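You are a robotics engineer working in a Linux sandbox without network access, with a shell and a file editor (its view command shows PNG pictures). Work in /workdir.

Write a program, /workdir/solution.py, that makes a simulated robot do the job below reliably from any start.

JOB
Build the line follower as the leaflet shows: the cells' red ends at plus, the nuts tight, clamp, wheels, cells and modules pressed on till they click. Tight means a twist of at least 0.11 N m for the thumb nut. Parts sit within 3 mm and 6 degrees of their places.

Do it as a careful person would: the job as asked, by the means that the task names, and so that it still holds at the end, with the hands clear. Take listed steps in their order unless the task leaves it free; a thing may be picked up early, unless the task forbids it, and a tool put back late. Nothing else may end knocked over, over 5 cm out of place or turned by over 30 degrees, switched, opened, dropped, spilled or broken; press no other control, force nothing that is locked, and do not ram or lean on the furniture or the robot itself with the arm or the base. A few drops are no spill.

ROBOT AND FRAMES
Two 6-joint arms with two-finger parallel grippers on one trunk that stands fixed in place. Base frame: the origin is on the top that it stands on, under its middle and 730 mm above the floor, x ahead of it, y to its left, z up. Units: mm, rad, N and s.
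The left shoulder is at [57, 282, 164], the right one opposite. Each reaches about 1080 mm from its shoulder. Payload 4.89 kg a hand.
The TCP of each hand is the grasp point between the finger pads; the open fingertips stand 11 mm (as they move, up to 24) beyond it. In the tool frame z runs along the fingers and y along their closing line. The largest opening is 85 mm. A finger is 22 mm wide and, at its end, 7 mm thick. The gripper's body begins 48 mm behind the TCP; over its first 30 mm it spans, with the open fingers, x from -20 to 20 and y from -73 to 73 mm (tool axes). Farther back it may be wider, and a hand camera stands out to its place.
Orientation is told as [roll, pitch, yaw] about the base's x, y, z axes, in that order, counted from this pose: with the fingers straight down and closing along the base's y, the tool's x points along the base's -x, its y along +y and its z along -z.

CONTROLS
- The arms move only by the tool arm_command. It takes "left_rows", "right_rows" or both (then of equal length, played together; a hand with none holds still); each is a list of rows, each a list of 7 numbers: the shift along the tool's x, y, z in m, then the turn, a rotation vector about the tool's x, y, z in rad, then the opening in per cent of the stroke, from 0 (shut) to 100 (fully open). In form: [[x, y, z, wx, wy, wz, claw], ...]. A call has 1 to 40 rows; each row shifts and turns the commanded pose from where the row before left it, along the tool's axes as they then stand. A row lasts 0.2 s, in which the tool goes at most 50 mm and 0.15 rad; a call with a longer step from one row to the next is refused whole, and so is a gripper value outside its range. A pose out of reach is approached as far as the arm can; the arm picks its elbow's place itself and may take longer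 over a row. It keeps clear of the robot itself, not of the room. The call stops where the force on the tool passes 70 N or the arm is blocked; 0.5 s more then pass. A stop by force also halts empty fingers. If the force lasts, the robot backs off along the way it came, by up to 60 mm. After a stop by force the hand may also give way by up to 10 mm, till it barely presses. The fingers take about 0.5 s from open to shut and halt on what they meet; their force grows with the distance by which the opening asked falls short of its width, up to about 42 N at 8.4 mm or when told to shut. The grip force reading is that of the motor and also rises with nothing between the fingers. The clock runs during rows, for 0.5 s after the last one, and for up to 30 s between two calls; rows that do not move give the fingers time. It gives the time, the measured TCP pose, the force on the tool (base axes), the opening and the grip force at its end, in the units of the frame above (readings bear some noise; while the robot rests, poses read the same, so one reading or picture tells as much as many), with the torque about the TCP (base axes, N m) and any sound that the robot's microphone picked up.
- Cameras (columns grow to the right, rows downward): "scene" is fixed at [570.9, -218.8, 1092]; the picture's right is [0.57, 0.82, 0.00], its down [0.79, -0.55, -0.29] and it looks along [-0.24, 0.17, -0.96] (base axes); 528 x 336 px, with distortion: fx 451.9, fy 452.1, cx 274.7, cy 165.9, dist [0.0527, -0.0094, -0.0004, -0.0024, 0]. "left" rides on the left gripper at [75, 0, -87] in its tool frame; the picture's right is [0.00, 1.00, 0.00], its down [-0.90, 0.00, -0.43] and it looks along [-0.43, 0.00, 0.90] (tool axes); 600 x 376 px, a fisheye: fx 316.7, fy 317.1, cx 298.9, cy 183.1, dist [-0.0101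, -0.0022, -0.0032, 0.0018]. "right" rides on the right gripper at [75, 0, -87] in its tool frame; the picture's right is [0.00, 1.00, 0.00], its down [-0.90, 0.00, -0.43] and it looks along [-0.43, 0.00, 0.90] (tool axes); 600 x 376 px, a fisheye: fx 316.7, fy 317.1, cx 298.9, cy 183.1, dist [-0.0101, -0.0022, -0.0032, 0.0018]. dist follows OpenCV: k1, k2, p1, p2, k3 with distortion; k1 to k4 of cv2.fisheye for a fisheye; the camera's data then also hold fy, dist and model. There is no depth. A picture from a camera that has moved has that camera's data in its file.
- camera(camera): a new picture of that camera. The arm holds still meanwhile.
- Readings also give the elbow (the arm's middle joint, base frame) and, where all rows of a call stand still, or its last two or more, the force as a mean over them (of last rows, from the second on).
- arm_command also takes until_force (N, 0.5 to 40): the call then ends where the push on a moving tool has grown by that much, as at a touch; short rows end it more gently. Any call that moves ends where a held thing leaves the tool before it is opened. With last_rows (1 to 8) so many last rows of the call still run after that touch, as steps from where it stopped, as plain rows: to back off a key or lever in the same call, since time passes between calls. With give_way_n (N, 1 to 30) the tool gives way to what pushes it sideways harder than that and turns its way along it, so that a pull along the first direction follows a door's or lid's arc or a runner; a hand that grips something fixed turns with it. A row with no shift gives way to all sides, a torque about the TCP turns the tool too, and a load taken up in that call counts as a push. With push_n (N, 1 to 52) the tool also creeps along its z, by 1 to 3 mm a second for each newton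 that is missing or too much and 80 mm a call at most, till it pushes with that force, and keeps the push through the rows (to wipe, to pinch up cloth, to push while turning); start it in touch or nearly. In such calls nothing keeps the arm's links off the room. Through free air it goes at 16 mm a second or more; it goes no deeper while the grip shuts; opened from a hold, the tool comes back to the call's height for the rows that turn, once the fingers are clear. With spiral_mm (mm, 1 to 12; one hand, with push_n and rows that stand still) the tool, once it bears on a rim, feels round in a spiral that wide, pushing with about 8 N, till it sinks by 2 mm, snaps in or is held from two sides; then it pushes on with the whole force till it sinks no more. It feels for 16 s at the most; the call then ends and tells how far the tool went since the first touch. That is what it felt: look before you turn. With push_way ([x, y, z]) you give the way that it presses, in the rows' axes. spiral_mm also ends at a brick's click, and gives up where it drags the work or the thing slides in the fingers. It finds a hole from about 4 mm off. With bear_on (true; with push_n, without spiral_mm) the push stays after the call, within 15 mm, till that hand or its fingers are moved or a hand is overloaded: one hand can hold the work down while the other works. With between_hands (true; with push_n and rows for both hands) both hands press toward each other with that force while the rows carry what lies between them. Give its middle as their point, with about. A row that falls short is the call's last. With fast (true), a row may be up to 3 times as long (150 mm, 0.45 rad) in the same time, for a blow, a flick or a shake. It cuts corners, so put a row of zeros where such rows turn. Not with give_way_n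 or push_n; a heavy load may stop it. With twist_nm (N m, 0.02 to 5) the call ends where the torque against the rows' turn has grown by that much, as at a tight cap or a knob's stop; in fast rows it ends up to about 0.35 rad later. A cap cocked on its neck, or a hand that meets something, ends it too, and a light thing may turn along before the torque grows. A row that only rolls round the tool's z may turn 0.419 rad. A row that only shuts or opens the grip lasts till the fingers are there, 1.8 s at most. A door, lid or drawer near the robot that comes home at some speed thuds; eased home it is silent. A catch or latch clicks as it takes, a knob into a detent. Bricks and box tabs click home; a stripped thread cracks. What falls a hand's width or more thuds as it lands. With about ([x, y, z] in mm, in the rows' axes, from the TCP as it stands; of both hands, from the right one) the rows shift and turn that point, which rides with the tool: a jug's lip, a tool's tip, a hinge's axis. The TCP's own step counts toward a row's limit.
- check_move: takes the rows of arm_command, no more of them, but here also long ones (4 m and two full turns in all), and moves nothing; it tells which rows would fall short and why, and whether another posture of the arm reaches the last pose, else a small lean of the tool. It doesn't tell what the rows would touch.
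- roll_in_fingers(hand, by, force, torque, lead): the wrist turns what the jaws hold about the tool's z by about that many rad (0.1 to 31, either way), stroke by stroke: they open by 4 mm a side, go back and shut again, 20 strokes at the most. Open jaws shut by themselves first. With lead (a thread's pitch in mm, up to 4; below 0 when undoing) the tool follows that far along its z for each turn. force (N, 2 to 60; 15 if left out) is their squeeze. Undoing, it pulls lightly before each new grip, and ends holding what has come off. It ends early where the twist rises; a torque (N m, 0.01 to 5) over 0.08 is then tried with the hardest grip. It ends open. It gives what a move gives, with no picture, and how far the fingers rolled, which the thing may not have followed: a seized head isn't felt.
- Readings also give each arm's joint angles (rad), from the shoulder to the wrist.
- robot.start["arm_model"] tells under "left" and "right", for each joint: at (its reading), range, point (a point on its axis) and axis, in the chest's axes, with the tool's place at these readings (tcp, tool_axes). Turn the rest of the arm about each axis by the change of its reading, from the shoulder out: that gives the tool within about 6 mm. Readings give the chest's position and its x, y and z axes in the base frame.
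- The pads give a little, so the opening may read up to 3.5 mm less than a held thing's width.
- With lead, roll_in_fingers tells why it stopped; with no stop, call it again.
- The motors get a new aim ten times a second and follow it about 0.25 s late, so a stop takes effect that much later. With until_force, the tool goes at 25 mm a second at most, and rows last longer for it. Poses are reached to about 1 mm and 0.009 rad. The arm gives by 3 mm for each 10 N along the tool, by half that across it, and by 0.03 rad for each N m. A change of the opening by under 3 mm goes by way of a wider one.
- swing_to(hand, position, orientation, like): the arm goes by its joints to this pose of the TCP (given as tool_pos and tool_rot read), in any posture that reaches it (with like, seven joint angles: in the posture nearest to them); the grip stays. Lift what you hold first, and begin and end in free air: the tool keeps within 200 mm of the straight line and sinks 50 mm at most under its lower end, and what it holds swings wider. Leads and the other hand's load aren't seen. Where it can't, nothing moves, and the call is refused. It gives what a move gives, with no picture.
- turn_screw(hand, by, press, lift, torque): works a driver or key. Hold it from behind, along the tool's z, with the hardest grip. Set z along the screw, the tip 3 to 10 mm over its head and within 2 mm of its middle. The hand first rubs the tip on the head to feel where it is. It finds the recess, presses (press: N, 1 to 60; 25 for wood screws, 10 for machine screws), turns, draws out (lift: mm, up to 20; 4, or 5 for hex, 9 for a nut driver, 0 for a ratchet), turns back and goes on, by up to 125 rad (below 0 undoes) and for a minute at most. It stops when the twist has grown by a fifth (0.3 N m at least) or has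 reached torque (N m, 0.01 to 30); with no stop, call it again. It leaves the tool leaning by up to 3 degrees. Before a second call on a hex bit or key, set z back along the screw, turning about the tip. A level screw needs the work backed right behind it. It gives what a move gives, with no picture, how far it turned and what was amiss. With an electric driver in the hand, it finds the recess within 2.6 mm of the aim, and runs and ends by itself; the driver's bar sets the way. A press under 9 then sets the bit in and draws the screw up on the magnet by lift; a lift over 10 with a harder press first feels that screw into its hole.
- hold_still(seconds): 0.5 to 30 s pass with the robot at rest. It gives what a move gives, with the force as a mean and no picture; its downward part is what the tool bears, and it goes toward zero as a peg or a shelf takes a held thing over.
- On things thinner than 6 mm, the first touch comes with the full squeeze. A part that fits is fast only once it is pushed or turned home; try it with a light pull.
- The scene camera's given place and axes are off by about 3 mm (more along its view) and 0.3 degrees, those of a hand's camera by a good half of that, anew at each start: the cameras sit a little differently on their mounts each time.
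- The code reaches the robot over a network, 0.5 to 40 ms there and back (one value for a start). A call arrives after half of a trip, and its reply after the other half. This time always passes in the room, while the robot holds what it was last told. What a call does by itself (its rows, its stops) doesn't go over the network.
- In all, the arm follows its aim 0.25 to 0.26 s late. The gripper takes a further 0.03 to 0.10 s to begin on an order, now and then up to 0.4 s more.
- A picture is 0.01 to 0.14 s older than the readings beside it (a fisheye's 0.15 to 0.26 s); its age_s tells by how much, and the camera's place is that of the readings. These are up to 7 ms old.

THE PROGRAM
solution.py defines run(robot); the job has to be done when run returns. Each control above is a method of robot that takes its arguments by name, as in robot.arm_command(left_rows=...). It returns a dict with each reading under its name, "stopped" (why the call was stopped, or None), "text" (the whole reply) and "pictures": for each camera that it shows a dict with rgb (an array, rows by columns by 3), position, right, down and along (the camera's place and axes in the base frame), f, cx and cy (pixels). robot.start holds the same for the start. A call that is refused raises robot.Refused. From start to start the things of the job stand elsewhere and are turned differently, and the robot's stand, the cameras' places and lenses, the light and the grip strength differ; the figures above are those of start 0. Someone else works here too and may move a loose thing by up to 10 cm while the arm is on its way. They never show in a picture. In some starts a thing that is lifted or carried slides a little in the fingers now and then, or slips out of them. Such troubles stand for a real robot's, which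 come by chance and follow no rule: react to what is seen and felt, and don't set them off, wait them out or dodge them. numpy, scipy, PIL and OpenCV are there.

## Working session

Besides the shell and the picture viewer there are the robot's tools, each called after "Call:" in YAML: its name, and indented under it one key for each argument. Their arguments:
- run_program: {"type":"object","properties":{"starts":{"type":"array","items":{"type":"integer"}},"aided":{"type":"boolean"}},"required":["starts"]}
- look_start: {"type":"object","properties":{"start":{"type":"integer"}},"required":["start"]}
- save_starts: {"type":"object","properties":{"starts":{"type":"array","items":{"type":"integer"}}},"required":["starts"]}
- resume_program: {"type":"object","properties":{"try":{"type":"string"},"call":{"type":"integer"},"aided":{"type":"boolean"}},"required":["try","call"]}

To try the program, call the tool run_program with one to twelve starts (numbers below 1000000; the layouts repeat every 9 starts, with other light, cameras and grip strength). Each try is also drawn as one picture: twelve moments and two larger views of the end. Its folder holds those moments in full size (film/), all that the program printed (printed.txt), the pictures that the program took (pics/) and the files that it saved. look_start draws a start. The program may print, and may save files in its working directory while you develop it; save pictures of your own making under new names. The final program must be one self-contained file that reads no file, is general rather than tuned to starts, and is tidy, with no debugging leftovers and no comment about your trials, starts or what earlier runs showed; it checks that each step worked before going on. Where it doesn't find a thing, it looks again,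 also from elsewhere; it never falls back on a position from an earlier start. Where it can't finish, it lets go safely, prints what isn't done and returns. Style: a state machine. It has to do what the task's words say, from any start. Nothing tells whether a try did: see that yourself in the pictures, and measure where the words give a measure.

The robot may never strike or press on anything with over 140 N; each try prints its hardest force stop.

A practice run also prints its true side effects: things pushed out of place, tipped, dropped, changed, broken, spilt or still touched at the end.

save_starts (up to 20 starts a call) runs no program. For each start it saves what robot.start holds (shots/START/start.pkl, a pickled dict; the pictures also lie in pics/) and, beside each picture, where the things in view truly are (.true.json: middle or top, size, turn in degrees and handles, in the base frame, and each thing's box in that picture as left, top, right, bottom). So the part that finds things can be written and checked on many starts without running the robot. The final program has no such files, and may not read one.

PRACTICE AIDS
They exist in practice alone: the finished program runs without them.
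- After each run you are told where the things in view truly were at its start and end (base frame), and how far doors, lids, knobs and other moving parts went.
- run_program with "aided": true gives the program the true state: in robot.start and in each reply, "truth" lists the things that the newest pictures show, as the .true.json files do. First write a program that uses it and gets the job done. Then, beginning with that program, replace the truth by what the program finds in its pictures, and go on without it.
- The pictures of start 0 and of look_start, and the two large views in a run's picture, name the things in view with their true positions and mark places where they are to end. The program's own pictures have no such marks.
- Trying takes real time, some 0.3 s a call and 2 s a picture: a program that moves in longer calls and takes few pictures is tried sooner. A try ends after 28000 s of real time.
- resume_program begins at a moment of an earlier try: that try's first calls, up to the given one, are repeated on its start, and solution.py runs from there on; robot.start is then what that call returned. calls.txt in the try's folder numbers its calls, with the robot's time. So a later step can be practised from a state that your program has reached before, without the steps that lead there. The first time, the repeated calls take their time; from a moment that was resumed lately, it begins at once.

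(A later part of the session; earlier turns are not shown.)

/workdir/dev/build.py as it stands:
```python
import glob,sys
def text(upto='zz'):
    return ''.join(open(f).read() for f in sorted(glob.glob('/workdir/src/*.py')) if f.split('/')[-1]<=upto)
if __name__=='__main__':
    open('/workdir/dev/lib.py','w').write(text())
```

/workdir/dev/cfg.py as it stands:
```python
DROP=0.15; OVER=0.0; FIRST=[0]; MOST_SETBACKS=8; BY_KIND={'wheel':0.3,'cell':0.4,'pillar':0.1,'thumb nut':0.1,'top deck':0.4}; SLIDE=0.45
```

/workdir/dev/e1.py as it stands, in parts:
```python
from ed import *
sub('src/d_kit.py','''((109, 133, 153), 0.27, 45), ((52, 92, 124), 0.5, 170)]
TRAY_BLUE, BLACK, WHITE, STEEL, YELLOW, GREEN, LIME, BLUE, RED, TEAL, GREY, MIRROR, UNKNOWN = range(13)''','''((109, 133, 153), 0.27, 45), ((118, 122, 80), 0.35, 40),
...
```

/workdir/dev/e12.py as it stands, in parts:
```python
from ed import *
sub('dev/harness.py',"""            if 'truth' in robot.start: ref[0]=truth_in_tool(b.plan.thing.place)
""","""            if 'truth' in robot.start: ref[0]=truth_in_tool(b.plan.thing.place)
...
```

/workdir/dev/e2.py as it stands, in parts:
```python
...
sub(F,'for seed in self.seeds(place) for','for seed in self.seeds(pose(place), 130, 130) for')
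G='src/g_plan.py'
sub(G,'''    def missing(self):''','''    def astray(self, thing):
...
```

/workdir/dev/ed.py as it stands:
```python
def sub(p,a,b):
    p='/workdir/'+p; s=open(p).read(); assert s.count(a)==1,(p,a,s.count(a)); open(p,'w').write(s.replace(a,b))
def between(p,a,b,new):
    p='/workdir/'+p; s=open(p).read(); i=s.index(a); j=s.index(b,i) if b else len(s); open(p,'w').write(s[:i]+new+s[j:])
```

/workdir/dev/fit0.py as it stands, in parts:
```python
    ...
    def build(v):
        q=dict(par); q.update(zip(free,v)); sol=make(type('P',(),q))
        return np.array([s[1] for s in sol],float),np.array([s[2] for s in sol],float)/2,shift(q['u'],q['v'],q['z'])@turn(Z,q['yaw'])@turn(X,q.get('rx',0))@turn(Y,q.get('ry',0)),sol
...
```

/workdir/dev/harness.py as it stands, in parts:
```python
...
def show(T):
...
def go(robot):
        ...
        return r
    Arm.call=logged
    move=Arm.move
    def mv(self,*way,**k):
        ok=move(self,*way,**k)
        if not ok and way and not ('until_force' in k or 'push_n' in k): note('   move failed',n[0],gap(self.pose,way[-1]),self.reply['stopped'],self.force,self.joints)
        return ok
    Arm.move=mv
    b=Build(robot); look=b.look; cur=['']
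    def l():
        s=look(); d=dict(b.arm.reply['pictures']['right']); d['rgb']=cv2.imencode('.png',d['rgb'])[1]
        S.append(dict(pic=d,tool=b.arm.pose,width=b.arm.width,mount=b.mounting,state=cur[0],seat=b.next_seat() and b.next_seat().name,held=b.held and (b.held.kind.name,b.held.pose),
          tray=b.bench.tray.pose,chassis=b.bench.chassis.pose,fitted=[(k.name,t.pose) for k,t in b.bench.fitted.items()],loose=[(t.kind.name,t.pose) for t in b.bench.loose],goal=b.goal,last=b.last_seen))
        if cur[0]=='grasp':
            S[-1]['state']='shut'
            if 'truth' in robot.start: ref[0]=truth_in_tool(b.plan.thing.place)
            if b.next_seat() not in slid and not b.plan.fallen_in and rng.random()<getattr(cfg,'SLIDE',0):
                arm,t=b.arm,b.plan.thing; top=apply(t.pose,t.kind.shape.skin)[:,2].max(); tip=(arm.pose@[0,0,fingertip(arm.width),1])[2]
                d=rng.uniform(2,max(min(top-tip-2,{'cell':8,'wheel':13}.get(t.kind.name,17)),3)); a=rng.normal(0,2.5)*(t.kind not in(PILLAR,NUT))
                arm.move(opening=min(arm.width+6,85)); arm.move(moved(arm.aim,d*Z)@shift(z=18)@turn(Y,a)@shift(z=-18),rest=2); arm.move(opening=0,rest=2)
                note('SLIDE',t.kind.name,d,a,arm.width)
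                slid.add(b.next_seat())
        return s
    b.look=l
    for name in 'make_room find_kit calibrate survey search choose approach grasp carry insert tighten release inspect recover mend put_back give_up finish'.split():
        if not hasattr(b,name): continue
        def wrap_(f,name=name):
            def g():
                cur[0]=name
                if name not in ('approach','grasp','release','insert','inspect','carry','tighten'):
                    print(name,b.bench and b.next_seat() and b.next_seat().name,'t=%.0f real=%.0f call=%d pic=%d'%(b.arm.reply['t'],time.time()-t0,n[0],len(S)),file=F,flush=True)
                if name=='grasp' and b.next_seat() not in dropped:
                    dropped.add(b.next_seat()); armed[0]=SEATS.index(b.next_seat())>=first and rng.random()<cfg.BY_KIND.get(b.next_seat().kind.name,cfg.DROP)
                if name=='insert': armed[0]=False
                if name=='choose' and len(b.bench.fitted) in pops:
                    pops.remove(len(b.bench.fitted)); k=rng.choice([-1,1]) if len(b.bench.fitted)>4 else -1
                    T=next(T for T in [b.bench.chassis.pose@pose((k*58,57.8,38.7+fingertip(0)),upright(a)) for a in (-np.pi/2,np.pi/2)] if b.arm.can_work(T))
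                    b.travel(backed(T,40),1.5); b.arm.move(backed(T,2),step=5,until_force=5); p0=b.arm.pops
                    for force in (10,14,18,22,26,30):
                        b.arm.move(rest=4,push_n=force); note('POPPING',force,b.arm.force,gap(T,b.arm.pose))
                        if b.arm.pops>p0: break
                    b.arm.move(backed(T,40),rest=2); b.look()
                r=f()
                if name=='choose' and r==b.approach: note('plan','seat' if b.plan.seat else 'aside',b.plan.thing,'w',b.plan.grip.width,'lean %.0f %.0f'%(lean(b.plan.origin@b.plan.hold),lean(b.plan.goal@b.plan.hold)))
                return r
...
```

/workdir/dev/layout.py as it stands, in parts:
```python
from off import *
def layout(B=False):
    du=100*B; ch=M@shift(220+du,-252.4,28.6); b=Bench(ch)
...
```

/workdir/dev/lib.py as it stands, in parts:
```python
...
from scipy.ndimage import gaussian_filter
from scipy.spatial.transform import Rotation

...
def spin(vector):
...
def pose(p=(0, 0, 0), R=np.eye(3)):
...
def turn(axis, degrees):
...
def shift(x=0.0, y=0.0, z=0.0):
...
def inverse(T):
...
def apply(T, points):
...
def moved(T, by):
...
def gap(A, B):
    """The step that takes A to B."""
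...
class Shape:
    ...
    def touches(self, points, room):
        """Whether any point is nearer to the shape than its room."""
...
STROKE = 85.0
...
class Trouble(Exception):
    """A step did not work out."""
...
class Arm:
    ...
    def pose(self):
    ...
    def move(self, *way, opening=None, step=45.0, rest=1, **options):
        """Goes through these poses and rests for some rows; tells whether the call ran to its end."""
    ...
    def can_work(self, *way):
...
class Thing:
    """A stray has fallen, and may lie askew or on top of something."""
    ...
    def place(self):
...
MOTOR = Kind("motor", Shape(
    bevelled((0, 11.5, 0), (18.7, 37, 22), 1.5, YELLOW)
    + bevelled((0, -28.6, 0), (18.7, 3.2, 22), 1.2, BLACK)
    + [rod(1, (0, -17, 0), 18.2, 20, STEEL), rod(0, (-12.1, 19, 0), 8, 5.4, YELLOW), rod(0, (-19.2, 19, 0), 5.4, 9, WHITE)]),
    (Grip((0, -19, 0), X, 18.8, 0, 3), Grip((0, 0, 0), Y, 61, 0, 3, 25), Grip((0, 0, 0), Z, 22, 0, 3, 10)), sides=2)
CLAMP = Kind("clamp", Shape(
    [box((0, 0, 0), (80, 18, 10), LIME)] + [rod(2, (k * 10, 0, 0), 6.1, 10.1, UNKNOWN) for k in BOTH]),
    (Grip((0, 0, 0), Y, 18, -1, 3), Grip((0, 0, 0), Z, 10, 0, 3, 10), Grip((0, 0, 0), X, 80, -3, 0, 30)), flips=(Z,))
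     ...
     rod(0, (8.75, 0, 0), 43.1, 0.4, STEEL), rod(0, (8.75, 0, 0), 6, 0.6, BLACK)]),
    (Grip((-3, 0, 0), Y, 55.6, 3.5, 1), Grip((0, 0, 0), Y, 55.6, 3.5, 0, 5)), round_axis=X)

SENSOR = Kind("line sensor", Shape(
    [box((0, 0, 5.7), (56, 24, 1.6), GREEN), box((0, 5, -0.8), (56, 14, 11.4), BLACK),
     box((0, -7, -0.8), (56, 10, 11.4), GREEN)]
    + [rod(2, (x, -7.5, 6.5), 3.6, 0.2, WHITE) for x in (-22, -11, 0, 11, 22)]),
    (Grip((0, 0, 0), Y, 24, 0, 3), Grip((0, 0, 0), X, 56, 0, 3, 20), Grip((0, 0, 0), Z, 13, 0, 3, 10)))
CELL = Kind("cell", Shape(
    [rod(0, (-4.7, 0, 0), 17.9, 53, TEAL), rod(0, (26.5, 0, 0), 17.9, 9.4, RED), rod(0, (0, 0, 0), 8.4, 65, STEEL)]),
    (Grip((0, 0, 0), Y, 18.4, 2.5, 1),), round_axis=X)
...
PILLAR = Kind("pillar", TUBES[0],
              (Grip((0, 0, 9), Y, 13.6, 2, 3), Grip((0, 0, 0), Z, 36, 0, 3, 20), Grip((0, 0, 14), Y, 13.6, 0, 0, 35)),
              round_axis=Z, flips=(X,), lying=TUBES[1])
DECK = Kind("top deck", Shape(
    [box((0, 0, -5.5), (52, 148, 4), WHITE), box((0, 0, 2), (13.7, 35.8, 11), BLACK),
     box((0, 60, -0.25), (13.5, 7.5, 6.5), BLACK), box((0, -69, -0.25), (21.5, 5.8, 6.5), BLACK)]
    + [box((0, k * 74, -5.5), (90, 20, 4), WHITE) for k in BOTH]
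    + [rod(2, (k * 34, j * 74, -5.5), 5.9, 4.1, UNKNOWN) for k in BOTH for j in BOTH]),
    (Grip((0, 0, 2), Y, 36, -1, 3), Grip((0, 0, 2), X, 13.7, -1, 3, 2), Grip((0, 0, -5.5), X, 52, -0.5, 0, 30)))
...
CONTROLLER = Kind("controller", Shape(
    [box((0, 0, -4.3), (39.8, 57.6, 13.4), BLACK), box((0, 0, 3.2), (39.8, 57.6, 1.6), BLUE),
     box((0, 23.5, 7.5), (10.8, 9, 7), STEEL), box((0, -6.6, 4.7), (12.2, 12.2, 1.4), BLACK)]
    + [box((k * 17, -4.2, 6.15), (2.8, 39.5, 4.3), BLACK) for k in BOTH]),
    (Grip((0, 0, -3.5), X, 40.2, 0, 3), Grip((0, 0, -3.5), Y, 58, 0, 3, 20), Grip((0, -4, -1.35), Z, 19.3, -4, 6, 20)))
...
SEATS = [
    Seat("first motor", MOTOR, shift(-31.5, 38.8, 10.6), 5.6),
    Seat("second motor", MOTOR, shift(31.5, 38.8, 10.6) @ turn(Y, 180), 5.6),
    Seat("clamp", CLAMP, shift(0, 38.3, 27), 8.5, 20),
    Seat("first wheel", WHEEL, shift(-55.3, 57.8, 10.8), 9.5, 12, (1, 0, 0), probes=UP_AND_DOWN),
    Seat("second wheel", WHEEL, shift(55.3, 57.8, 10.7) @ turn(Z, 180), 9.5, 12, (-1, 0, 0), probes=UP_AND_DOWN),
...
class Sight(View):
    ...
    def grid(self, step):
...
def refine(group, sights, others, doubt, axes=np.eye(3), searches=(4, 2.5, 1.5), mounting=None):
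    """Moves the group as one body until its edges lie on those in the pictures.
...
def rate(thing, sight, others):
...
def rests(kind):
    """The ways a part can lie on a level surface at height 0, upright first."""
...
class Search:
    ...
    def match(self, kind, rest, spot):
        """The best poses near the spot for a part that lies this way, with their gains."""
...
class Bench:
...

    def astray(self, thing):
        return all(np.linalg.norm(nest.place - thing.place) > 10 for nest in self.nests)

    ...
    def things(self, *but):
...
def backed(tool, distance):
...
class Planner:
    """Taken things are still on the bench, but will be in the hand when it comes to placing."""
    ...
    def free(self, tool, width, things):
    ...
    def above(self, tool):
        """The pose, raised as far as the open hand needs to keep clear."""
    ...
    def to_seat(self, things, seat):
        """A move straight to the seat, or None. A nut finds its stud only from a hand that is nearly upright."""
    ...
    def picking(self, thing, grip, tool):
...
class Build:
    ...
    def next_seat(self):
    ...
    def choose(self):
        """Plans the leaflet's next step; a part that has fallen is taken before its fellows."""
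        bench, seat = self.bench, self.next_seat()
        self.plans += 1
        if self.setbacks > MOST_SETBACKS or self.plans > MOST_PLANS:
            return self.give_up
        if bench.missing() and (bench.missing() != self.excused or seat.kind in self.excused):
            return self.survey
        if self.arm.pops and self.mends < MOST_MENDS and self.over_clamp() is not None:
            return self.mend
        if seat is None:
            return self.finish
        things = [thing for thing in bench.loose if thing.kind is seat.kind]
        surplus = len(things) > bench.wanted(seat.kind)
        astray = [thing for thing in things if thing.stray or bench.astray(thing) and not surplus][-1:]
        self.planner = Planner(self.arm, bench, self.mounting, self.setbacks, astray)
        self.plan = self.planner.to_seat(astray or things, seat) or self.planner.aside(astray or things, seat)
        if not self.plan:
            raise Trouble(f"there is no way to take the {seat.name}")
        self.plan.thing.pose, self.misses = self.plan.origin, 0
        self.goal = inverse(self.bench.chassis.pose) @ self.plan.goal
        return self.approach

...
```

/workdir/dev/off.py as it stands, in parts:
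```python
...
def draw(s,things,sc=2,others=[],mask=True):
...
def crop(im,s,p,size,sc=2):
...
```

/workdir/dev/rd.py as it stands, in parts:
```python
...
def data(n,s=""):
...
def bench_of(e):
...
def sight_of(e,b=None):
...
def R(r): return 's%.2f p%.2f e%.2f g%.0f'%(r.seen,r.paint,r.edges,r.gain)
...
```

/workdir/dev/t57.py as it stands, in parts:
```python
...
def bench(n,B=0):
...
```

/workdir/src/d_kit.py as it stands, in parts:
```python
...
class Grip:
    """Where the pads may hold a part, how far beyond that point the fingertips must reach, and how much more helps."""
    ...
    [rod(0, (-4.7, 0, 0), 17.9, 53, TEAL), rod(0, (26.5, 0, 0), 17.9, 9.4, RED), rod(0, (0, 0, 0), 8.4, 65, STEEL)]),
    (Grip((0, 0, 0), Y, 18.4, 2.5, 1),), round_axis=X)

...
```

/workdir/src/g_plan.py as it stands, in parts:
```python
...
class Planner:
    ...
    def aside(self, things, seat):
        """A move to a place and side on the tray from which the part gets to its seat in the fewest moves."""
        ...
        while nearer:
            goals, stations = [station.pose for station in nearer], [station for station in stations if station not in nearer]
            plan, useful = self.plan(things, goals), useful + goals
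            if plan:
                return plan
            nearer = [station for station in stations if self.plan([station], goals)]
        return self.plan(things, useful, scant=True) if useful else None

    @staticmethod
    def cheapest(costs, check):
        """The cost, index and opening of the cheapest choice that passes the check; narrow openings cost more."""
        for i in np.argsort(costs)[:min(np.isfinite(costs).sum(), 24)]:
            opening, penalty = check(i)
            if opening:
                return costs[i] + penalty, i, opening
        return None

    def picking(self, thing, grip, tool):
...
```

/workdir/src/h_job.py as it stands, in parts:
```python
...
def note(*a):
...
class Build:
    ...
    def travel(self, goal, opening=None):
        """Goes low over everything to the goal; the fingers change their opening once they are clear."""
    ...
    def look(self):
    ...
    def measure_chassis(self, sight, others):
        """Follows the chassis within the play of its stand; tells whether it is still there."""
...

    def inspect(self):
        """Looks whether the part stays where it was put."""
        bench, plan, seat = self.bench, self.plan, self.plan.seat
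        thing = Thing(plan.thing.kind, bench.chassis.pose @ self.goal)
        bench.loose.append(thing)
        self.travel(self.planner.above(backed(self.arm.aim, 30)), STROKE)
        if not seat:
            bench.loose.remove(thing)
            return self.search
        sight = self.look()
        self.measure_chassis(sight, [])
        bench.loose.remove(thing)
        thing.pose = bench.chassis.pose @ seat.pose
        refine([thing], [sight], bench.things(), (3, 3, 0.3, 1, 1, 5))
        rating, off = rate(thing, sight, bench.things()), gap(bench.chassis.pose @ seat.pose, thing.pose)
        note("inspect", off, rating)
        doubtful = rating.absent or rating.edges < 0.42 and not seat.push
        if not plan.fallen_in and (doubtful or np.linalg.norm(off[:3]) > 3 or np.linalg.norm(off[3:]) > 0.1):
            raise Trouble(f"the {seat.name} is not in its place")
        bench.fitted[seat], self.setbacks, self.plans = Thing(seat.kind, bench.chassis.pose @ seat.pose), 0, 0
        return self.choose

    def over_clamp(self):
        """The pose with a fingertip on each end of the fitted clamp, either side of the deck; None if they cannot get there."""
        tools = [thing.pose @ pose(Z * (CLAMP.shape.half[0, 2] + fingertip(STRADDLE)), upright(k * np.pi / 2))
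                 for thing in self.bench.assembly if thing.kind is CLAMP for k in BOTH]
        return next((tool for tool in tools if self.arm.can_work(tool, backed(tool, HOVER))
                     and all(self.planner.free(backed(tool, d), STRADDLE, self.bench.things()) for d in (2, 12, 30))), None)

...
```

View /workdir/runs/044_start90138/film.png

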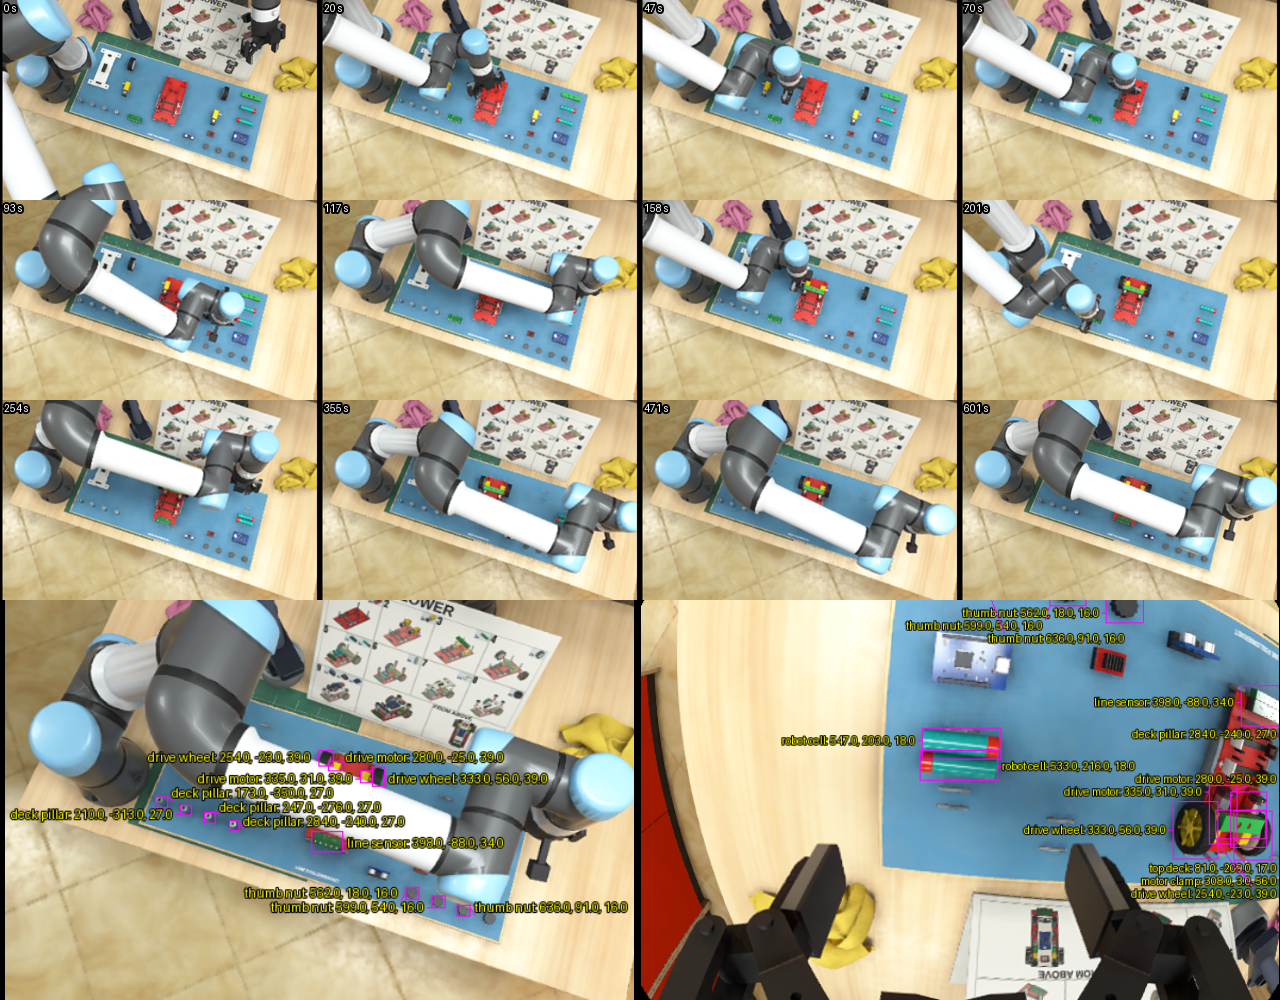

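```bash
cd /workdir/dev && grep -l "Planner" t*.py off.py rd.py; cat off.py; cat rd.py; f=$(grep -l "Planner" t*.py | sort -V | tail -1); echo $f; cat $f
```

```text
t35.py
t36.py
t44.py
t45.py
t46.py
t5.py
t53.py
t54.py
t56.py
t57.py
t58.py
t59.py
t60.py
t61.py
from lib import *
import json,glob,pickle,time
from mont import pics
np.set_printoptions(precision=2,suppress=True,linewidth=170)
M=turn(Z,45); Mi=inverse(M)
KINDS=[MOTOR,CLAMP,WHEEL,SENSOR,CELL,PILLAR,DECK,NUT,SONAR,DRIVER,CONTROLLER]
def camtool(s=0):
    st=pickle.load(open(f'/workdir/shots/{s}/start.pkl','rb'))
    T=pose(st['right_tool_pos'],Rotation.from_euler('xyz',st['right_tool_rot']).as_matrix()@DOWN)
    return inverse(T)@View(st['pictures']['right']).pose
CT=camtool()
def sight(f,things,mount=np.eye(4),width=85):
    d=json.load(open(f[:-4]+'.json')); d['rgb']=cv2.imread(f)[:,:,::-1].copy()
    return Sight(d,View(d).pose@inverse(CT),width,CT@mount,things)
def show(T):
    m=Mi@T; return '%7.2f %7.2f %6.2f | %6.1f %6.1f %6.1f'%(*m[:3,3],*Rotation.from_matrix(m[:3,:3]).as_euler('xyz',degrees=True))
def draw(s,things,sc=2,others=[],mask=True):
    im=((s.rgb[:,:,::-1]/255.)**.7*255).astype(np.uint8)
    im=cv2.resize(im,None,fx=sc,fy=sc,interpolation=cv2.INTER_CUBIC)
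    if mask:
        cs,_=cv2.findContours(cv2.resize((~s.clear).astype(np.uint8),None,fx=sc,fy=sc),cv2.RETR_LIST,cv2.CHAIN_APPROX_NONE); cv2.drawContours(im,cs,-1,(0,255,255),1)
    for t in things:
        sh=t.kind.shape; so,pl,tg=sh.outline(apply(inverse(t.pose),s.eye)); P=apply(t.pose,sh.points(so,pl))
        ok=trace(s.eye,unit(P-s.eye),list(things)+others)[0]>np.linalg.norm(P-s.eye,axis=1)-0.3
        for q in (s.project(P[ok])+.5)*sc-.5: cv2.circle(im,(int(round(q[0]*16)),int(round(q[1]*16))),10,(255,0,255),-1,cv2.LINE_AA,4)
    return im
def grid(ims,cols,out='/workdir/v/a.png'):
    ims=list(ims)
    while len(ims)%cols: ims.append(ims[0]*0)
    cv2.imwrite(out,np.vstack([np.hstack(ims[i:i+cols]) for i in range(0,len(ims),cols)]))
def crop(im,s,p,size,sc=2):
    m=(s.project(p)+.5)*sc; return cv2.getRectSubPix(im,size,(float(m[0]),float(m[1])))
def load(run,start,things=None):
    d=pickle.load(open(glob.glob(f'/workdir/runs/{run:03d}_start{start}')[0]+'/data.pkl','rb'))
    b=Bench(d['chassis']); return b,[Sight(p,T,w,inverse(T)@View(p).pose@d['mount'],b.things()) for p,T,w in d['S']]
from off import *
BY={k.name:k for k in KINDS}; SE={s.name:s for s in SEATS}
def rundir(n,s=""): return glob.glob(f"/workdir/runs/{n:03d}_start{s}*")[0]
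def data(n,s=""):
    d=pickle.load(open(rundir(n,s)+"/data.pkl","rb"))
    if 18<=n<=20:
        A=np.concatenate([np.c_[e['tool'][:3,:3],np.eye(3)] for e in d['S']]); B=np.concatenate([np.array(e['pic']['position'])-e['tool'][:3,3] for e in d['S']]); w=np.r_[0,0,1e-2,0,0,0]
        x=np.linalg.lstsq(np.vstack([A,np.diag(w)]),np.r_[B,w*[0,0,-87,0,0,0]],rcond=None)[0]; C=pose(x[:3],CT[:3,:3]); f=lambda T:moved(T,-x[3:])
        for e in d['S']:
            e['mount']=C@e['mount']; e['tray']=f(e['tray']); e['chassis']=f(e['chassis']); e['fitted']=[(k,f(T)) for k,T in e['fitted']]; e['loose']=[(k,f(T)) for k,T in e['loose']]
            if e['held']: e['held']=(e['held'][0],moved(e['held'][1],-(e['tool'][:3,:3].T@x[3:])*[0,0,1]))
    return d
def pairs(d):
    A=None
    for i,e in enumerate(d['S']):
        if e['state']=='shut': A=e
        if e['state']=='carry' and A is not None: yield i,A,e
def bench_of(e):
    b=Bench(e['tray']); b.chassis.pose=e['chassis']
    b.fitted={SE[n]:Thing(SE[n].kind,T) for n,T in e['fitted']}
    b.loose=[Thing(BY[n],T) for n,T in e['loose']]
    return b
def sight_of(e,b=None):
    b=b or bench_of(e); d=dict(e['pic']); d['rgb']=cv2.imdecode(d['rgb'],1)
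    return Sight(d,e['tool'],e['width'],e['mount'],b.things())
def R(r): return 's%.2f p%.2f e%.2f g%.0f'%(r.seen,r.paint,r.edges,r.gain)
def G(a): return '['+' '.join('%.1f'%x for x in a*[1,1,1,57.3,57.3,57.3])+']'
t61.py
exec(open('t60.py').read().split('for n,B,k,T in [(15')[0])
n,B,k,T=15,0,NUT,P(283.5,-152,16,180,0,87)
b=bench(n,B); th=Thing(k,T,True); b.loose.append(th); Pl=Planner(arm,b,CT,1,[th])
for grip,hold,cost in holds(k,False)+holds(k,True):
    for S in likenesses(k):
        tool=T@S@hold
        if lean(tool)<57 and not why(Pl,tool,grip.width+4,b.things(th)):
            print(cost,round(lean(tool)),'%.0f'%Pl.strain(tool),why(Pl,tool,grip.width,b.things(th)),[why(Pl,backed(tool,d),grip.width+4,b.things()) for d in (0,12,30)],arm.can_work(backed(tool,HOVER),tool),Pl.picking(th,grip,tool))
pl=Pl.plan
def plan(things,goals,*a,**kw):
    r=pl(things,goals,*a,**kw); print('plan',things[0] is th,round(things[0].pose[2,2]),[round(g[2,2]) for g in goals],bool(r)); return r
Pl.plan=plan; Pl.aside([th],SEATS[n])
```

```bash
cd /workdir/dev && cat t60.py; echo ------; cat t59.py | head -60; nproc; free -g
```

```text
exec(open('t57.py').read().split('for n,B,k,T in cases')[0])
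import collections
def why(Pl,tool,width,things):
    out=[]
    for i,(pts,room) in enumerate(hand_pieces(round(width,1))):
        p=apply(tool,pts); r=np.full(len(p),room)
        if Pl.bench.under_leaflet(p)>=0: out.append((i//2 if i<10 else i-5,'leaflet'))
        if (p[:,2]-r).min()<=0: out.append((i//2 if i<10 else i-5,'table'))
        for t in things:
            if t.kind.shape.touches(apply(inverse(t.pose),p),r): out.append((i//2 if i<10 else i-5,t.kind.name))
    return tuple(sorted(set(out)))
for n,B,k,T in [(15,0,NUT,P(283.5,-152,16,180,0,87)),(15,0,NUT,P(203.3,-73,7,180,0,87))]:
    b=bench(n,B); th=Thing(k,T,True); b.loose.append(th); Pl=Planner(arm,b,CT,1,[th]); res=[]
    for grip,hold,cost in holds(k,False)+holds(k,True)[::3]:
        for S in likenesses(k):
            tool=T@S@hold
            if lean(tool)<57: res.append((why(Pl,tool,grip.width+4,b.things(th)),round(lean(tool))))
    c=collections.Counter(r for r,_ in res)
    print(len(res)); 
    for r in sorted(c,key=len)[:8]: print(r,c[r],sorted({l for x,l in res if x==r}))
------
exec(open('t57.py').read().split('for n,B,k,T in cases')[0])
cases=cases[2:7]+[(15,0,NUT,P(283.5,-152,16,180,0,87)),(15,0,NUT,P(279,-150.4,16,180,0,87)),(15,0,NUT,P(203.3,-73,7,180,0,87)),(11,1,PILLAR,P(329.5,-318.2,35.4,0,90,-10))]
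for n,B,k,T in cases:
    b=bench(n,B); th=Thing(k,T,True); b.loose.append(th); t=time.time()
    Pl=Planner(arm,b,CT,1,[th]); p=Pl.to_seat([th],SEATS[n]) or Pl.aside([th],SEATS[n])
    print(k.name,np.round(apply(inverse(b.chassis.pose),th.place)),p and ('seat' if p.seat else 'aside',p.grip.width,p.opening,'lean %.0f/%.0f'%(lean(p.origin@p.hold),lean(p.goal@p.hold)),np.round(apply(inverse(p.hold),p.grip.point)-Z*fingertip(p.grip.width),1)),'%.0fs'%(time.time()-t),flush=True)
2
               total        used        free      shared  buff/cache   available
Mem:               3           0           3           0           0           3
Swap:              0           0           0
```

```bash
cd /workdir/dev && cat t57.py
```

```text
# rake plans for the stuck cases
from layout import *
import types,sys,time
st=pickle.load(open('/workdir/shots/0/start.pkl','rb'))
arm=Arm(types.SimpleNamespace(start=st),'right')
def bench(n,B=0):
    b=layout(B); b.nests=[Thing(t.kind,t.pose) for t in b.loose]
    for seat in SEATS[:n]:
        b.loose.remove([x for x in b.loose if x.kind is seat.kind][0]); b.fitted[seat]=Thing(seat.kind,b.chassis.pose@seat.pose)
    return b
def P(u,v,z,*e): return M@pose((u,v,z),Rotation.from_euler('xyz',e,degrees=True).as_matrix())
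cases=[(11,0,PILLAR,P(246.2,-315,45.6,-6,-48,-122)),(11,0,PILLAR,P(246.1,-314.9,45.7,-48,5,-36)),(13,1,NUT,P(357,-236.8,57.5,0,0,0)),(13,0,NUT,P(287.9,-233,20.2,90,0,174)),
 (13,0,NUT,P(220-59,-253+23,16,180,0,0)),(13,0,NUT,P(220-65,-253+22,16,180,0,0)),(13,0,NUT,P(220+50,-253-62,16,180,0,0)),(13,0,NUT,P(200,-301,45,0,0,0))]
for n,B,k,T in cases:
    b=bench(n,B); th=Thing(k,T,True); b.loose.append(th)
    for sb in (1,2,3):
        t=time.time(); r=Planner(arm,b,CT,sb,[th]).raking(th)
        print(k.name,np.round(apply(inverse(b.chassis.pose),th.place)),r and (np.round(apply(inverse(b.chassis.pose),r[0][:3,3]-24*Z)),np.round(b.chassis.pose[:3,:3].T@r[1])),'%.1fs'%(time.time()-t))
```

```bash
cd /workdir/dev && python - <<'EOF'
from ed import sub
sub('src/d_kit.py','(Grip((0, 0, 0), Y, 18.4, 2.5, 1),), round_axis=X)','(Grip((0, 0, 0), Y, 18.4, 2.5, 1), Grip((0, 0, 0), X, 65, 2.5, 3, 25)), round_axis=X)')
sub('src/g_plan.py','''    @staticmethod
    def cheapest(''','''    def make_way(self, thing):
        """A move that sets aside a loose part which hems this one in, or None."""
        def distance(other):
            return cdist(*(apply(t.pose, t.kind.shape.skin) for t in (thing, other))).min()

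        near = [other for other in self.bench.loose if other is not thing and distance(other) < 25]
        plans = (self.aside([other], self.bench.next_seat(other.kind)) for other in sorted(near, key=distance))
        return next(filter(None, plans), None)

    @staticmethod
    def cheapest(''')
EOF
grep -n "next_seat" ../src/*.py harness.py | cut -c1-170; cat layout.py
```

```text
../src/g_plan.py:235:        plans = (self.aside([other], self.bench.next_seat(other.kind)) for other in sorted(near, key=distance))
../src/h_job.py:186:        if missing and (self.setbacks < 2 or self.next_seat().kind in missing):
../src/h_job.py:200:        thing = hunt.find(place, bench.chassis.pose @ self.next_seat().pose)
../src/h_job.py:209:    def next_seat(self):
../src/h_job.py:214:        bench, seat = self.bench, self.next_seat()
harness.py:61:        S.append(dict(pic=d,tool=b.arm.pose,width=b.arm.width,mount=b.mounting,state=cur[0],seat=b.next_seat() and b.next_seat().name,held=b.held and (b.hel
harness.py:66:            if b.next_seat() not in slid and not b.plan.fallen_in and rng.random()<getattr(cfg,'SLIDE',0):
harness.py:71:                slid.add(b.next_seat())
harness.py:80:                    print(name,b.bench and b.next_seat() and b.next_seat().name,'t=%.0f real=%.0f call=%d pic=%d'%(b.arm.reply['t'],time.time()-t0,n[0],len(
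harness.py:81:                if name=='grasp' and b.next_seat() not in dropped:
harness.py:82:                    dropped.add(b.next_seat()); armed[0]=SEATS.index(b.next_seat())>=first and rng.random()<cfg.BY_KIND.get(b.next_seat().kind.name,cfg.DROP
from off import *
def layout(B=False):
    du=100*B; ch=M@shift(220+du,-252.4,28.6); b=Bench(ch)
    def add(k,u,v,R=np.eye(4)):
        T=M@shift(u+du,v,9)@R; b.loose.append(Thing(k,moved(T,Z*(9-lowest(k,T)))))
    add(MOTOR,30,-264.5); add(MOTOR,410,-264.5,turn(Y,180)); add(WHEEL,18,-159); add(WHEEL,422,-159,turn(Z,180))
    add(DECK,-90.5,-205)
    for u in (-125,-73,-21,31): add(PILLAR,u,-370)
    add(SENSOR,105,-370.5); add(SONAR,335,-370); add(DRIVER,415,-332.5); add(CONTROLLER,530,-312,turn(Z,90))
    for u in (410,462,514,566): add(NUT,u,-385)
    add(CLAMP,530,-132); add(CELL,530,-188); add(CELL,530,-243,turn(Z,180))
    return b
```

```bash
cd /workdir/dev && python - <<'EOF'
from ed import sub
sub('src/g_plan.py','''    def astray(self, thing):''','''    def next_seat(self, kind=None):
        return next((seat for seat in SEATS if seat not in self.fitted and kind in (None, seat.kind)), None)

    def astray(self, thing):''')
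sub('src/h_job.py','''    def next_seat(self):
        return next((seat for seat in SEATS if seat not in self.bench.fitted), None)

''','')
sub('src/h_job.py','self.next_seat().kind in missing','bench.next_seat().kind in missing')
sub('src/h_job.py','self.next_seat().pose','bench.next_seat().pose')
sub('src/h_job.py','self.bench, self.next_seat()','self.bench, self.bench.next_seat()')
sub('src/h_job.py','''        self.planner = Planner(self.arm, bench, self.mounting, self.setbacks, astray)
        self.plan = self.planner.to_seat(astray or things, seat) or self.planner.aside(astray or things, seat)
''','''        things = astray or things
        self.planner = planner = Planner(self.arm, bench, self.mounting, self.setbacks, astray)
        self.plan = planner.to_seat(things, seat) or planner.aside(things, seat) or planner.make_way(things[-1])
''')
sub('src/a_geometry.py','from scipy.spatial.transform','from scipy.spatial.distance import cdist\nfrom scipy.spatial.transform')
sub('dev/harness.py',"b=Build(robot); look","b=Build(robot); b.next_seat=lambda:b.bench.next_seat(); look")
EOF
python -c "
import build
open('lib.py','w').write(build.text())"
cat > t71.py <<'EOF'
# Monte Carlo of parts dropped on the tray: is there a plan?
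exec(open('t57.py').read().split('cases=[')[0])
seed=int(sys.argv[1]); rng=np.random.default_rng(seed); t_end=time.time()+float(sys.argv[2])
def hits(b,k,T,room=0.3):
    p=apply(T,k.shape.skin); p=p[p[:,2]>b.ground+1]
    for o in b.things():
        if o.kind.shape.touches(apply(inverse(o.pose),p),np.full(len(p),room)): return o
        q=apply(o.pose,o.kind.shape.skin); q=q[q[:,2]>b.ground+1]
        if len(q) and k.shape.touches(apply(inverse(T),q),np.full(len(q),room)): return o
while time.time()<t_end:
    n=int(rng.integers(len(SEATS))); B=int(rng.random()<.25); seat=SEATS[n]; k=seat.kind; b=bench(n,B)
    src=[x for x in b.loose if x.kind is k][0]; b.loose.remove(src); dst=(b.chassis.pose@seat.pose)[:3,3]
    rest=rests(k)[0] if rng.random()<.4 else rests(k)[rng.integers(len(rests(k)))]
    if k in (DECK,CELL) and rest[2,3]>12 or k in (MOTOR,CLAMP,SENSOR,CONTROLLER) and rest[2,3]>22: continue
    p=src.place+rng.random()**1.5*(dst-src.place)+rng.normal(0,15,3)
    T=pose(np.r_[p[:2],b.ground])@turn(Z,45+90*rng.integers(4)+rng.normal(0,4) if rng.random()<.6 else rng.uniform(0,360))@rest
    if hits(b,k,T): continue
    d=spin(Z*rng.uniform(0,7))@X; o=None
    for i in range(25):
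        o=hits(b,k,moved(T,2*d))
        if o: break
        T=moved(T,2*d)
    if not o: continue
    th=Thing(k,T,True); b.loose.append(th); t=time.time(); res=[]
    for sb in (1,2,3):
        Pl=Planner(arm,b,CT,sb,[th]); pl=Pl.to_seat([th],seat) or Pl.aside([th],seat)
        if pl: res.append('seat' if pl.seat else 'aside'); break
        pl=Pl.make_way(th)
        if pl: res.append('way:'+pl.thing.kind.name); pl.thing.pose=pl.goal
        else: res.append('NONE')
    print(n,B,k.name,'|',o.kind.name,'|',show(T),res,'%.0fs'%(time.time()-t),flush=True)
EOF
(OMP_NUM_THREADS=1 python t71.py 1 300 > /tmp/mc1.txt 2>&1 &) ; OMP_NUM_THREADS=1 python t71.py 2 300 > /tmp/mc2.txt 2>&1; sleep 15; cat /tmp/mc?.txt | wc -l; cat /tmp/mc?.txt | grep -c "\['seat'\]"; cat /tmp/mc?.txt | grep -c "\['aside'\]"; cat /tmp/mc?.txt | grep -v "\['seat'\]\|\['aside'\]"
```

```text
26
17
5
5 0 line sensor | tray |  184.92 -332.90  15.50 |    0.0    0.0  173.4 ['NONE', 'NONE', 'NONE'] 185s
<sys>:0: UserWarning: Gimbal lock detected. Setting third angle to zero since it is not possible to uniquely determine all angles.
13 0 thumb nut | tray |  254.42 -244.97  15.80 |  180.0    0.0  -83.7 ['NONE', 'NONE', 'NONE'] 114s
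2 1 clamp | tray |  347.65 -238.83  14.05 |    0.0    0.0 -154.3 ['NONE', 'NONE', 'NONE'] 160s
```

```bash
cd /workdir/dev && python - <<'EOF'
s=open('t71.py').read()
s=s.replace("    if hits(b,k,T): continue\n","    if any(hits(b,k,moved(T,h*Z)) for h in (0,8,16,24)): continue\n")
s=s.replace("for i in range(25):","for i in range(30 if k.round_axis is not None and abs(T[2,:3]@k.round_axis)<.5 else 8):")
s=s.replace("d=spin(Z*rng.uniform(0,7))@X; o=None","d=spin(Z*rng.uniform(0,7))@X; o=None\n    if k.round_axis is not None and abs(T[2,:3]@k.round_axis)<.5: d=np.cross(Z,T[:3,:3]@k.round_axis)*rng.choice([-1,1])")
s=s.replace("else: res.append('NONE')","else: res.append('NONE'); break")
open('t71.py','w').write(s)
EOF
(OMP_NUM_THREADS=1 timeout 400 python t71.py 3 300 > /tmp/mc1.txt 2>/dev/null &) ; OMP_NUM_THREADS=1 timeout 400 python t71.py 4 300 > /tmp/mc2.txt 2>/dev/null; sleep 10; cat /tmp/mc?.txt | wc -l; cat /tmp/mc?.txt | grep -c "\['seat'\]"; cat /tmp/mc?.txt | grep -c "\['aside'\]"; cat /tmp/mc?.txt | grep -v "\['seat'\]\|\['aside'\]"
```

```text
84
40
36
16 0 thumb nut | controller |  536.70 -344.99  15.80 |  180.0    0.0  -65.1 ['way:controller', 'aside'] 55s
14 1 thumb nut | sonar |  468.33 -367.73  15.80 |  180.0    0.0  -88.9 ['way:sonar', 'aside'] 37s
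9 0 pillar | tray |  160.12 -244.62  15.78 |   90.0    0.0   -1.5 ['NONE'] 33s
8 0 pillar | pillar |  -92.31 -353.87  15.78 |   90.0    0.0  -98.0 ['way:pillar', 'aside'] 36s
15 0 thumb nut | motor driver |  434.49 -311.81  15.80 | -180.0    0.0  -85.5 ['way:motor driver', 'aside'] 43s
14 0 thumb nut | chassis |  278.51 -324.33  20.11 |   90.0    0.0  -19.8 ['NONE'] 34s
4 0 wheel | chassis |  293.06 -212.32  36.90 |    0.0    0.0   92.1 ['NONE'] 20s
15 0 thumb nut | motor driver |  414.13 -309.53  15.80 |  180.0    0.0   86.2 ['way:motor driver', 'aside'] 42s
```

```bash
cd /workdir/dev && python - <<'EOF'
from ed import sub
sub('src/d_kit.py','''    (Grip((-3, 0, 0), Y, 55.6, 3.5, 1), Grip((0, 0, 0), Y, 55.6, 3.5, 0, 5)), round_axis=X)''','''    (Grip((-3, 0, 0), Y, 55.6, 3.5, 1), Grip((0, 0, 0), Y, 55.6, 3.5, 0, 5), Grip((0, 0, 0), X, 18, -6, 6, 40)), round_axis=X)''')
EOF
python -c "
import build
open('lib.py','w').write(build.text())"
cd /workdir; python - <<'EOF'
import glob,re,collections,numpy as np
D=collections.defaultdict(list)
for f in sorted(glob.glob('runs/0[34]*_start*/log.txt')):
    cur='';s=int(re.findall(r'start(\d+)',f)[0])
    for l in open(f):
        m=re.match(r'(\w+) (.*) t=',l)
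        if m: st,cur=m.groups()
        if l.startswith('  inspect') and cur.startswith('pillar'):
            m=re.match(r'\s+inspect \[(.*)\] s([\d.]+) p([\d.]+) e([\d.]+) g(-?\d+)',l)
            D[cur,s%9 in(2,5)].append((float(m.group(4)),f[5:17],l.strip()))
for k in sorted(D):
    v=sorted(D[k]); print(k,len(v),[x[0] for x in v[:8]],'med',v[len(v)//2][0])
for x in sorted(D['pillar 4',True])[:10]: print(x)
EOF
```

```text
('pillar 1', False) 55 [0.5, 0.5, 0.51, 0.51, 0.53, 0.54, 0.54, 0.54] med 0.67
('pillar 1', True) 17 [0.05, 0.48, 0.48, 0.49, 0.56, 0.59, 0.61, 0.65] med 0.66
('pillar 2', False) 55 [0.52, 0.55, 0.56, 0.56, 0.58, 0.59, 0.59, 0.6] med 0.67
('pillar 2', True) 16 [0.6, 0.62, 0.64, 0.64, 0.65, 0.65, 0.66, 0.66] med 0.67
('pillar 3', False) 54 [0.55, 0.55, 0.58, 0.59, 0.59, 0.61, 0.62, 0.62] med 0.72
('pillar 3', True) 16 [0.67, 0.7, 0.71, 0.73, 0.76, 0.78, 0.79, 0.82] med 0.82
('pillar 4', False) 52 [0.41, 0.43, 0.44, 0.51, 0.54, 0.65, 0.65, 0.65] med 0.84
('pillar 4', True) 17 [0.35, 0.36, 0.43, 0.46, 0.46, 0.47, 0.47, 0.48] med 0.49
(0.35, '039_start83/', 'inspect [0.2 0.2 -0.0 -0.1 0.1 -0.0] s0.86 p0.91 e0.35 g1071')
(0.36, '042_start95/', 'inspect [-0.3 0.1 -0.0 0.2 0.0 0.0] s0.85 p0.95 e0.36 g973')
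(0.43, '030_start41/', 'inspect [-0.0 0.6 -0.0 -0.0 0.1 0.0] s0.86 p0.91 e0.43 g998')
(0.46, '030_start47/', 'inspect [0.1 -0.4 -0.0 0.1 0.2 -0.0] s0.86 p0.86 e0.46 g977')
(0.46, '034_start65/', 'inspect [-0.3 -0.2 -0.0 -0.1 0.1 0.0] s0.86 p0.97 e0.46 g1029')
(0.47, '035_start68/', 'inspect [-0.0 -0.7 -0.0 -0.1 0.1 -0.0] s0.85 p0.92 e0.47 g963')
(0.47, '036_start77/', 'inspect [0.2 0.2 -0.0 -0.1 0.2 0.0] s0.86 p0.94 e0.47 g891')
(0.48, '030_start38/', 'inspect [-0.1 0.1 -0.0 -0.1 0.0 -0.0] s0.85 p0.95 e0.48 g1183')
(0.49, '036_start65/', 'inspect [-0.4 -0.1 -0.0 -0.2 -0.2 0.0] s0.88 p0.97 e0.49 g892')
(0.53, '031_start50/', 'inspect [-1.0 -0.3 -0.0 -0.1 0.0 0.0] s0.89 p0.96 e0.53 g920')
```

```bash
cd /workdir/dev && cat > t72.py <<'EOF'
from rd import *
ims=[]
for n,s in [(42,95),(39,83),(42,96)]:
    d=data(n,s)
    for e in [e for e in d['S'] if e['state']=='inspect' and e['seat']=='pillar 4'][:1]:
        b=bench_of(e); b.loose=b.loose[:-1]; si=sight_of(e,b); th=Thing(PILLAR,b.chassis.pose@SE['pillar 4'].pose)
        print(R(rate(th,si,b.things())))
        ims+=[crop(draw(si,[],4,mask=False),si,th.place,(300,300),4),crop(draw(si,[th],4,b.things()),si,th.place,(300,300),4)]
grid(ims,6)
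# ratings of pillars that are not there
out=[]
for n,s in [(42,95),(42,96),(42,97),(42,98),(41,92),(41,93)]:
    for e in data(n,s)['S']:
        if e['state']=='inspect' and e['seat'] in ('pillar 1','pillar 2','pillar 3','cell 1','cell 2','clamp','line sensor'):
            b=bench_of(e); si=sight_of(e,b)
            for k in range(1,5):
                se=SE['pillar %d'%k]
                if se in b.fitted or se.name==e['seat']: continue
                th=Thing(PILLAR,b.chassis.pose@se.pose); refine([th],[si],b.things(),(3,3,.3,1,1,5)); r=rate(th,si,b.things())
                if r.seen>.8: out.append((r.edges,r.gain,r.paint))
out=np.array(out); print(len(out),np.percentile(out,[50,90,99,100],axis=0))
EOF
python t72.py
```

```text
s0.85 p0.95 e0.40 g999
s0.85 p0.92 e0.43 g1048
s0.85 p0.97 e0.83 g1145
105 [[   0.07 -209.86    0.68]
 [   0.16  104.66    0.8 ]
 [   0.27  300.36    0.85]
 [   0.29  306.83    0.85]]
```

View /workdir/v/a.png

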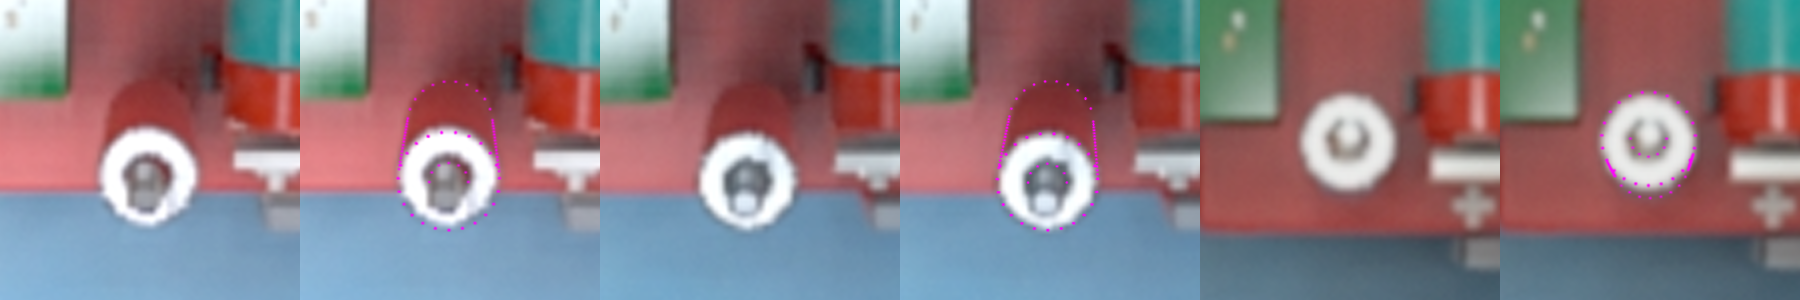

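```bash
cd /workdir/dev && python - <<'EOF'
from ed import sub,between
between('src/h_job.py','    def inspect(self):','    def over_clamp(self):','''    def inspect(self):
        """Looks whether the part stays where it was put, and from the side if glare leaves a doubt."""
        bench, plan, seat = self.bench, self.plan, self.plan.seat
        thing, hover = Thing(plan.thing.kind, bench.chassis.pose @ self.goal), backed(self.arm.aim, 30)
        for aside in (0, 45):
            bench.loose.append(thing)
            self.travel(self.planner.above(hover @ shift(y=aside)), STROKE)
            if not seat:
                bench.loose.remove(thing)
                return self.search
            sight = self.look()
            self.measure_chassis(sight, [])
            bench.loose.remove(thing)
            thing.pose = bench.chassis.pose @ seat.pose
            refine([thing], [sight], bench.things(), (3, 3, 0.3, 1, 1, 5))
            rating, off = rate(thing, sight, bench.things()), gap(bench.chassis.pose @ seat.pose, thing.pose)
            note("inspect", off, rating)
            doubtful = rating.absent or rating.edges < 0.42 and not seat.push
            if rating.absent or plan.fallen_in or not doubtful:
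                break
        if not plan.fallen_in and (doubtful or np.linalg.norm(off[:3]) > 3 or np.linalg.norm(off[3:]) > 0.1):
            raise Trouble(f"the {seat.name} is not in its place")
        bench.fitted[seat], self.setbacks, self.plans = Thing(seat.kind, bench.chassis.pose @ seat.pose), 0, 0
        return self.choose

''')
# harness: set a held part down against a loose neighbour and let it go
sub('dev/harness.py',"""                if name=='insert': armed[0]=False
""","""                if name=='insert': armed[0]=False
                if name=='carry' and b.plan.seat and b.next_seat() not in hemmed and not hemmed.add(b.next_seat()) and rng.random()<getattr(cfg,'HEM',{}).get(b.next_seat().name,0):
                    hem()
""")
sub('dev/harness.py',"""    b.look=l
""","""    b.look=l; hemmed=set()
    def hem():
        bench,k=b.bench,b.held.kind
        for _ in range(300):
            o=bench.loose[rng.integers(len(bench.loose))]; d=spin(Z*(np.pi/4+rng.integers(4)*np.pi/2))@X
            if k is CELL and b.next_seat().name=='cell 1': o=[t for t in bench.loose if t.kind is CELL][0]; d=spin(Z*3*np.pi/4)@X
            T=pose(np.r_[o.place[:2],b.plan.origin[2,3]],b.plan.origin[:3,:3]); sk=apply(o.pose,o.kind.shape.skin); T=moved(T,120*d)
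            while cdist(apply(T,k.shape.skin),sk).min()>2.2 and not o.kind.shape.touches(apply(inverse(o.pose)@T,k.shape.skin),np.full(len(k.shape.skin),1.5)) and np.linalg.norm((T[:3,3]-o.place)[:2])>2: T=moved(T,-d)
            q=apply(inverse(bench.tray.pose),T[:3,3]); th=Thing(k,T)
            if abs(q[0])>345 or abs(q[1])>138 or any(cdist(apply(T,k.shape.skin),apply(t.pose,t.kind.shape.skin)).min()<4 for t in bench.things(o,bench.tray)): continue
            if b.planner.picking(th,b.plan.grip,T@inverse(b.held.pose))[0]: continue
            tool=T@inverse(b.held.pose); h=next((h for h in range(1,16) if b.planner.free(moved(tool,h*Z),b.plan.grip.width+5,bench.things())),None)
            if h is None or not b.arm.can_work(tool,moved(tool,60*Z)): continue
            b.travel(moved(tool,(h+35)*Z)); b.arm.move(moved(tool,h*Z),step=5,rest=2); b.arm.move(opening=b.plan.grip.width+5,rest=2); b.arm.move(moved(tool,(h+45)*Z),step=10); b.arm.move(opening=0,rest=2)
            note('HEM',th,o,h); return
""")
EOF
echo "DROP=0.0; OVER=0.0; FIRST=[0]; MOST_SETBACKS=8; BY_KIND={}; SLIDE=0; HEM={'cell 1':1,'cell 2':.3,'clamp':.5,'line sensor':.3,'second motor':.3,'thumb nut 1':.5,'thumb nut 3':.3,'sonar':.4,'motor driver':.5,'pillar 1':.3}" > cfg.py; python final.py stub
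```

```text
(no output)
```

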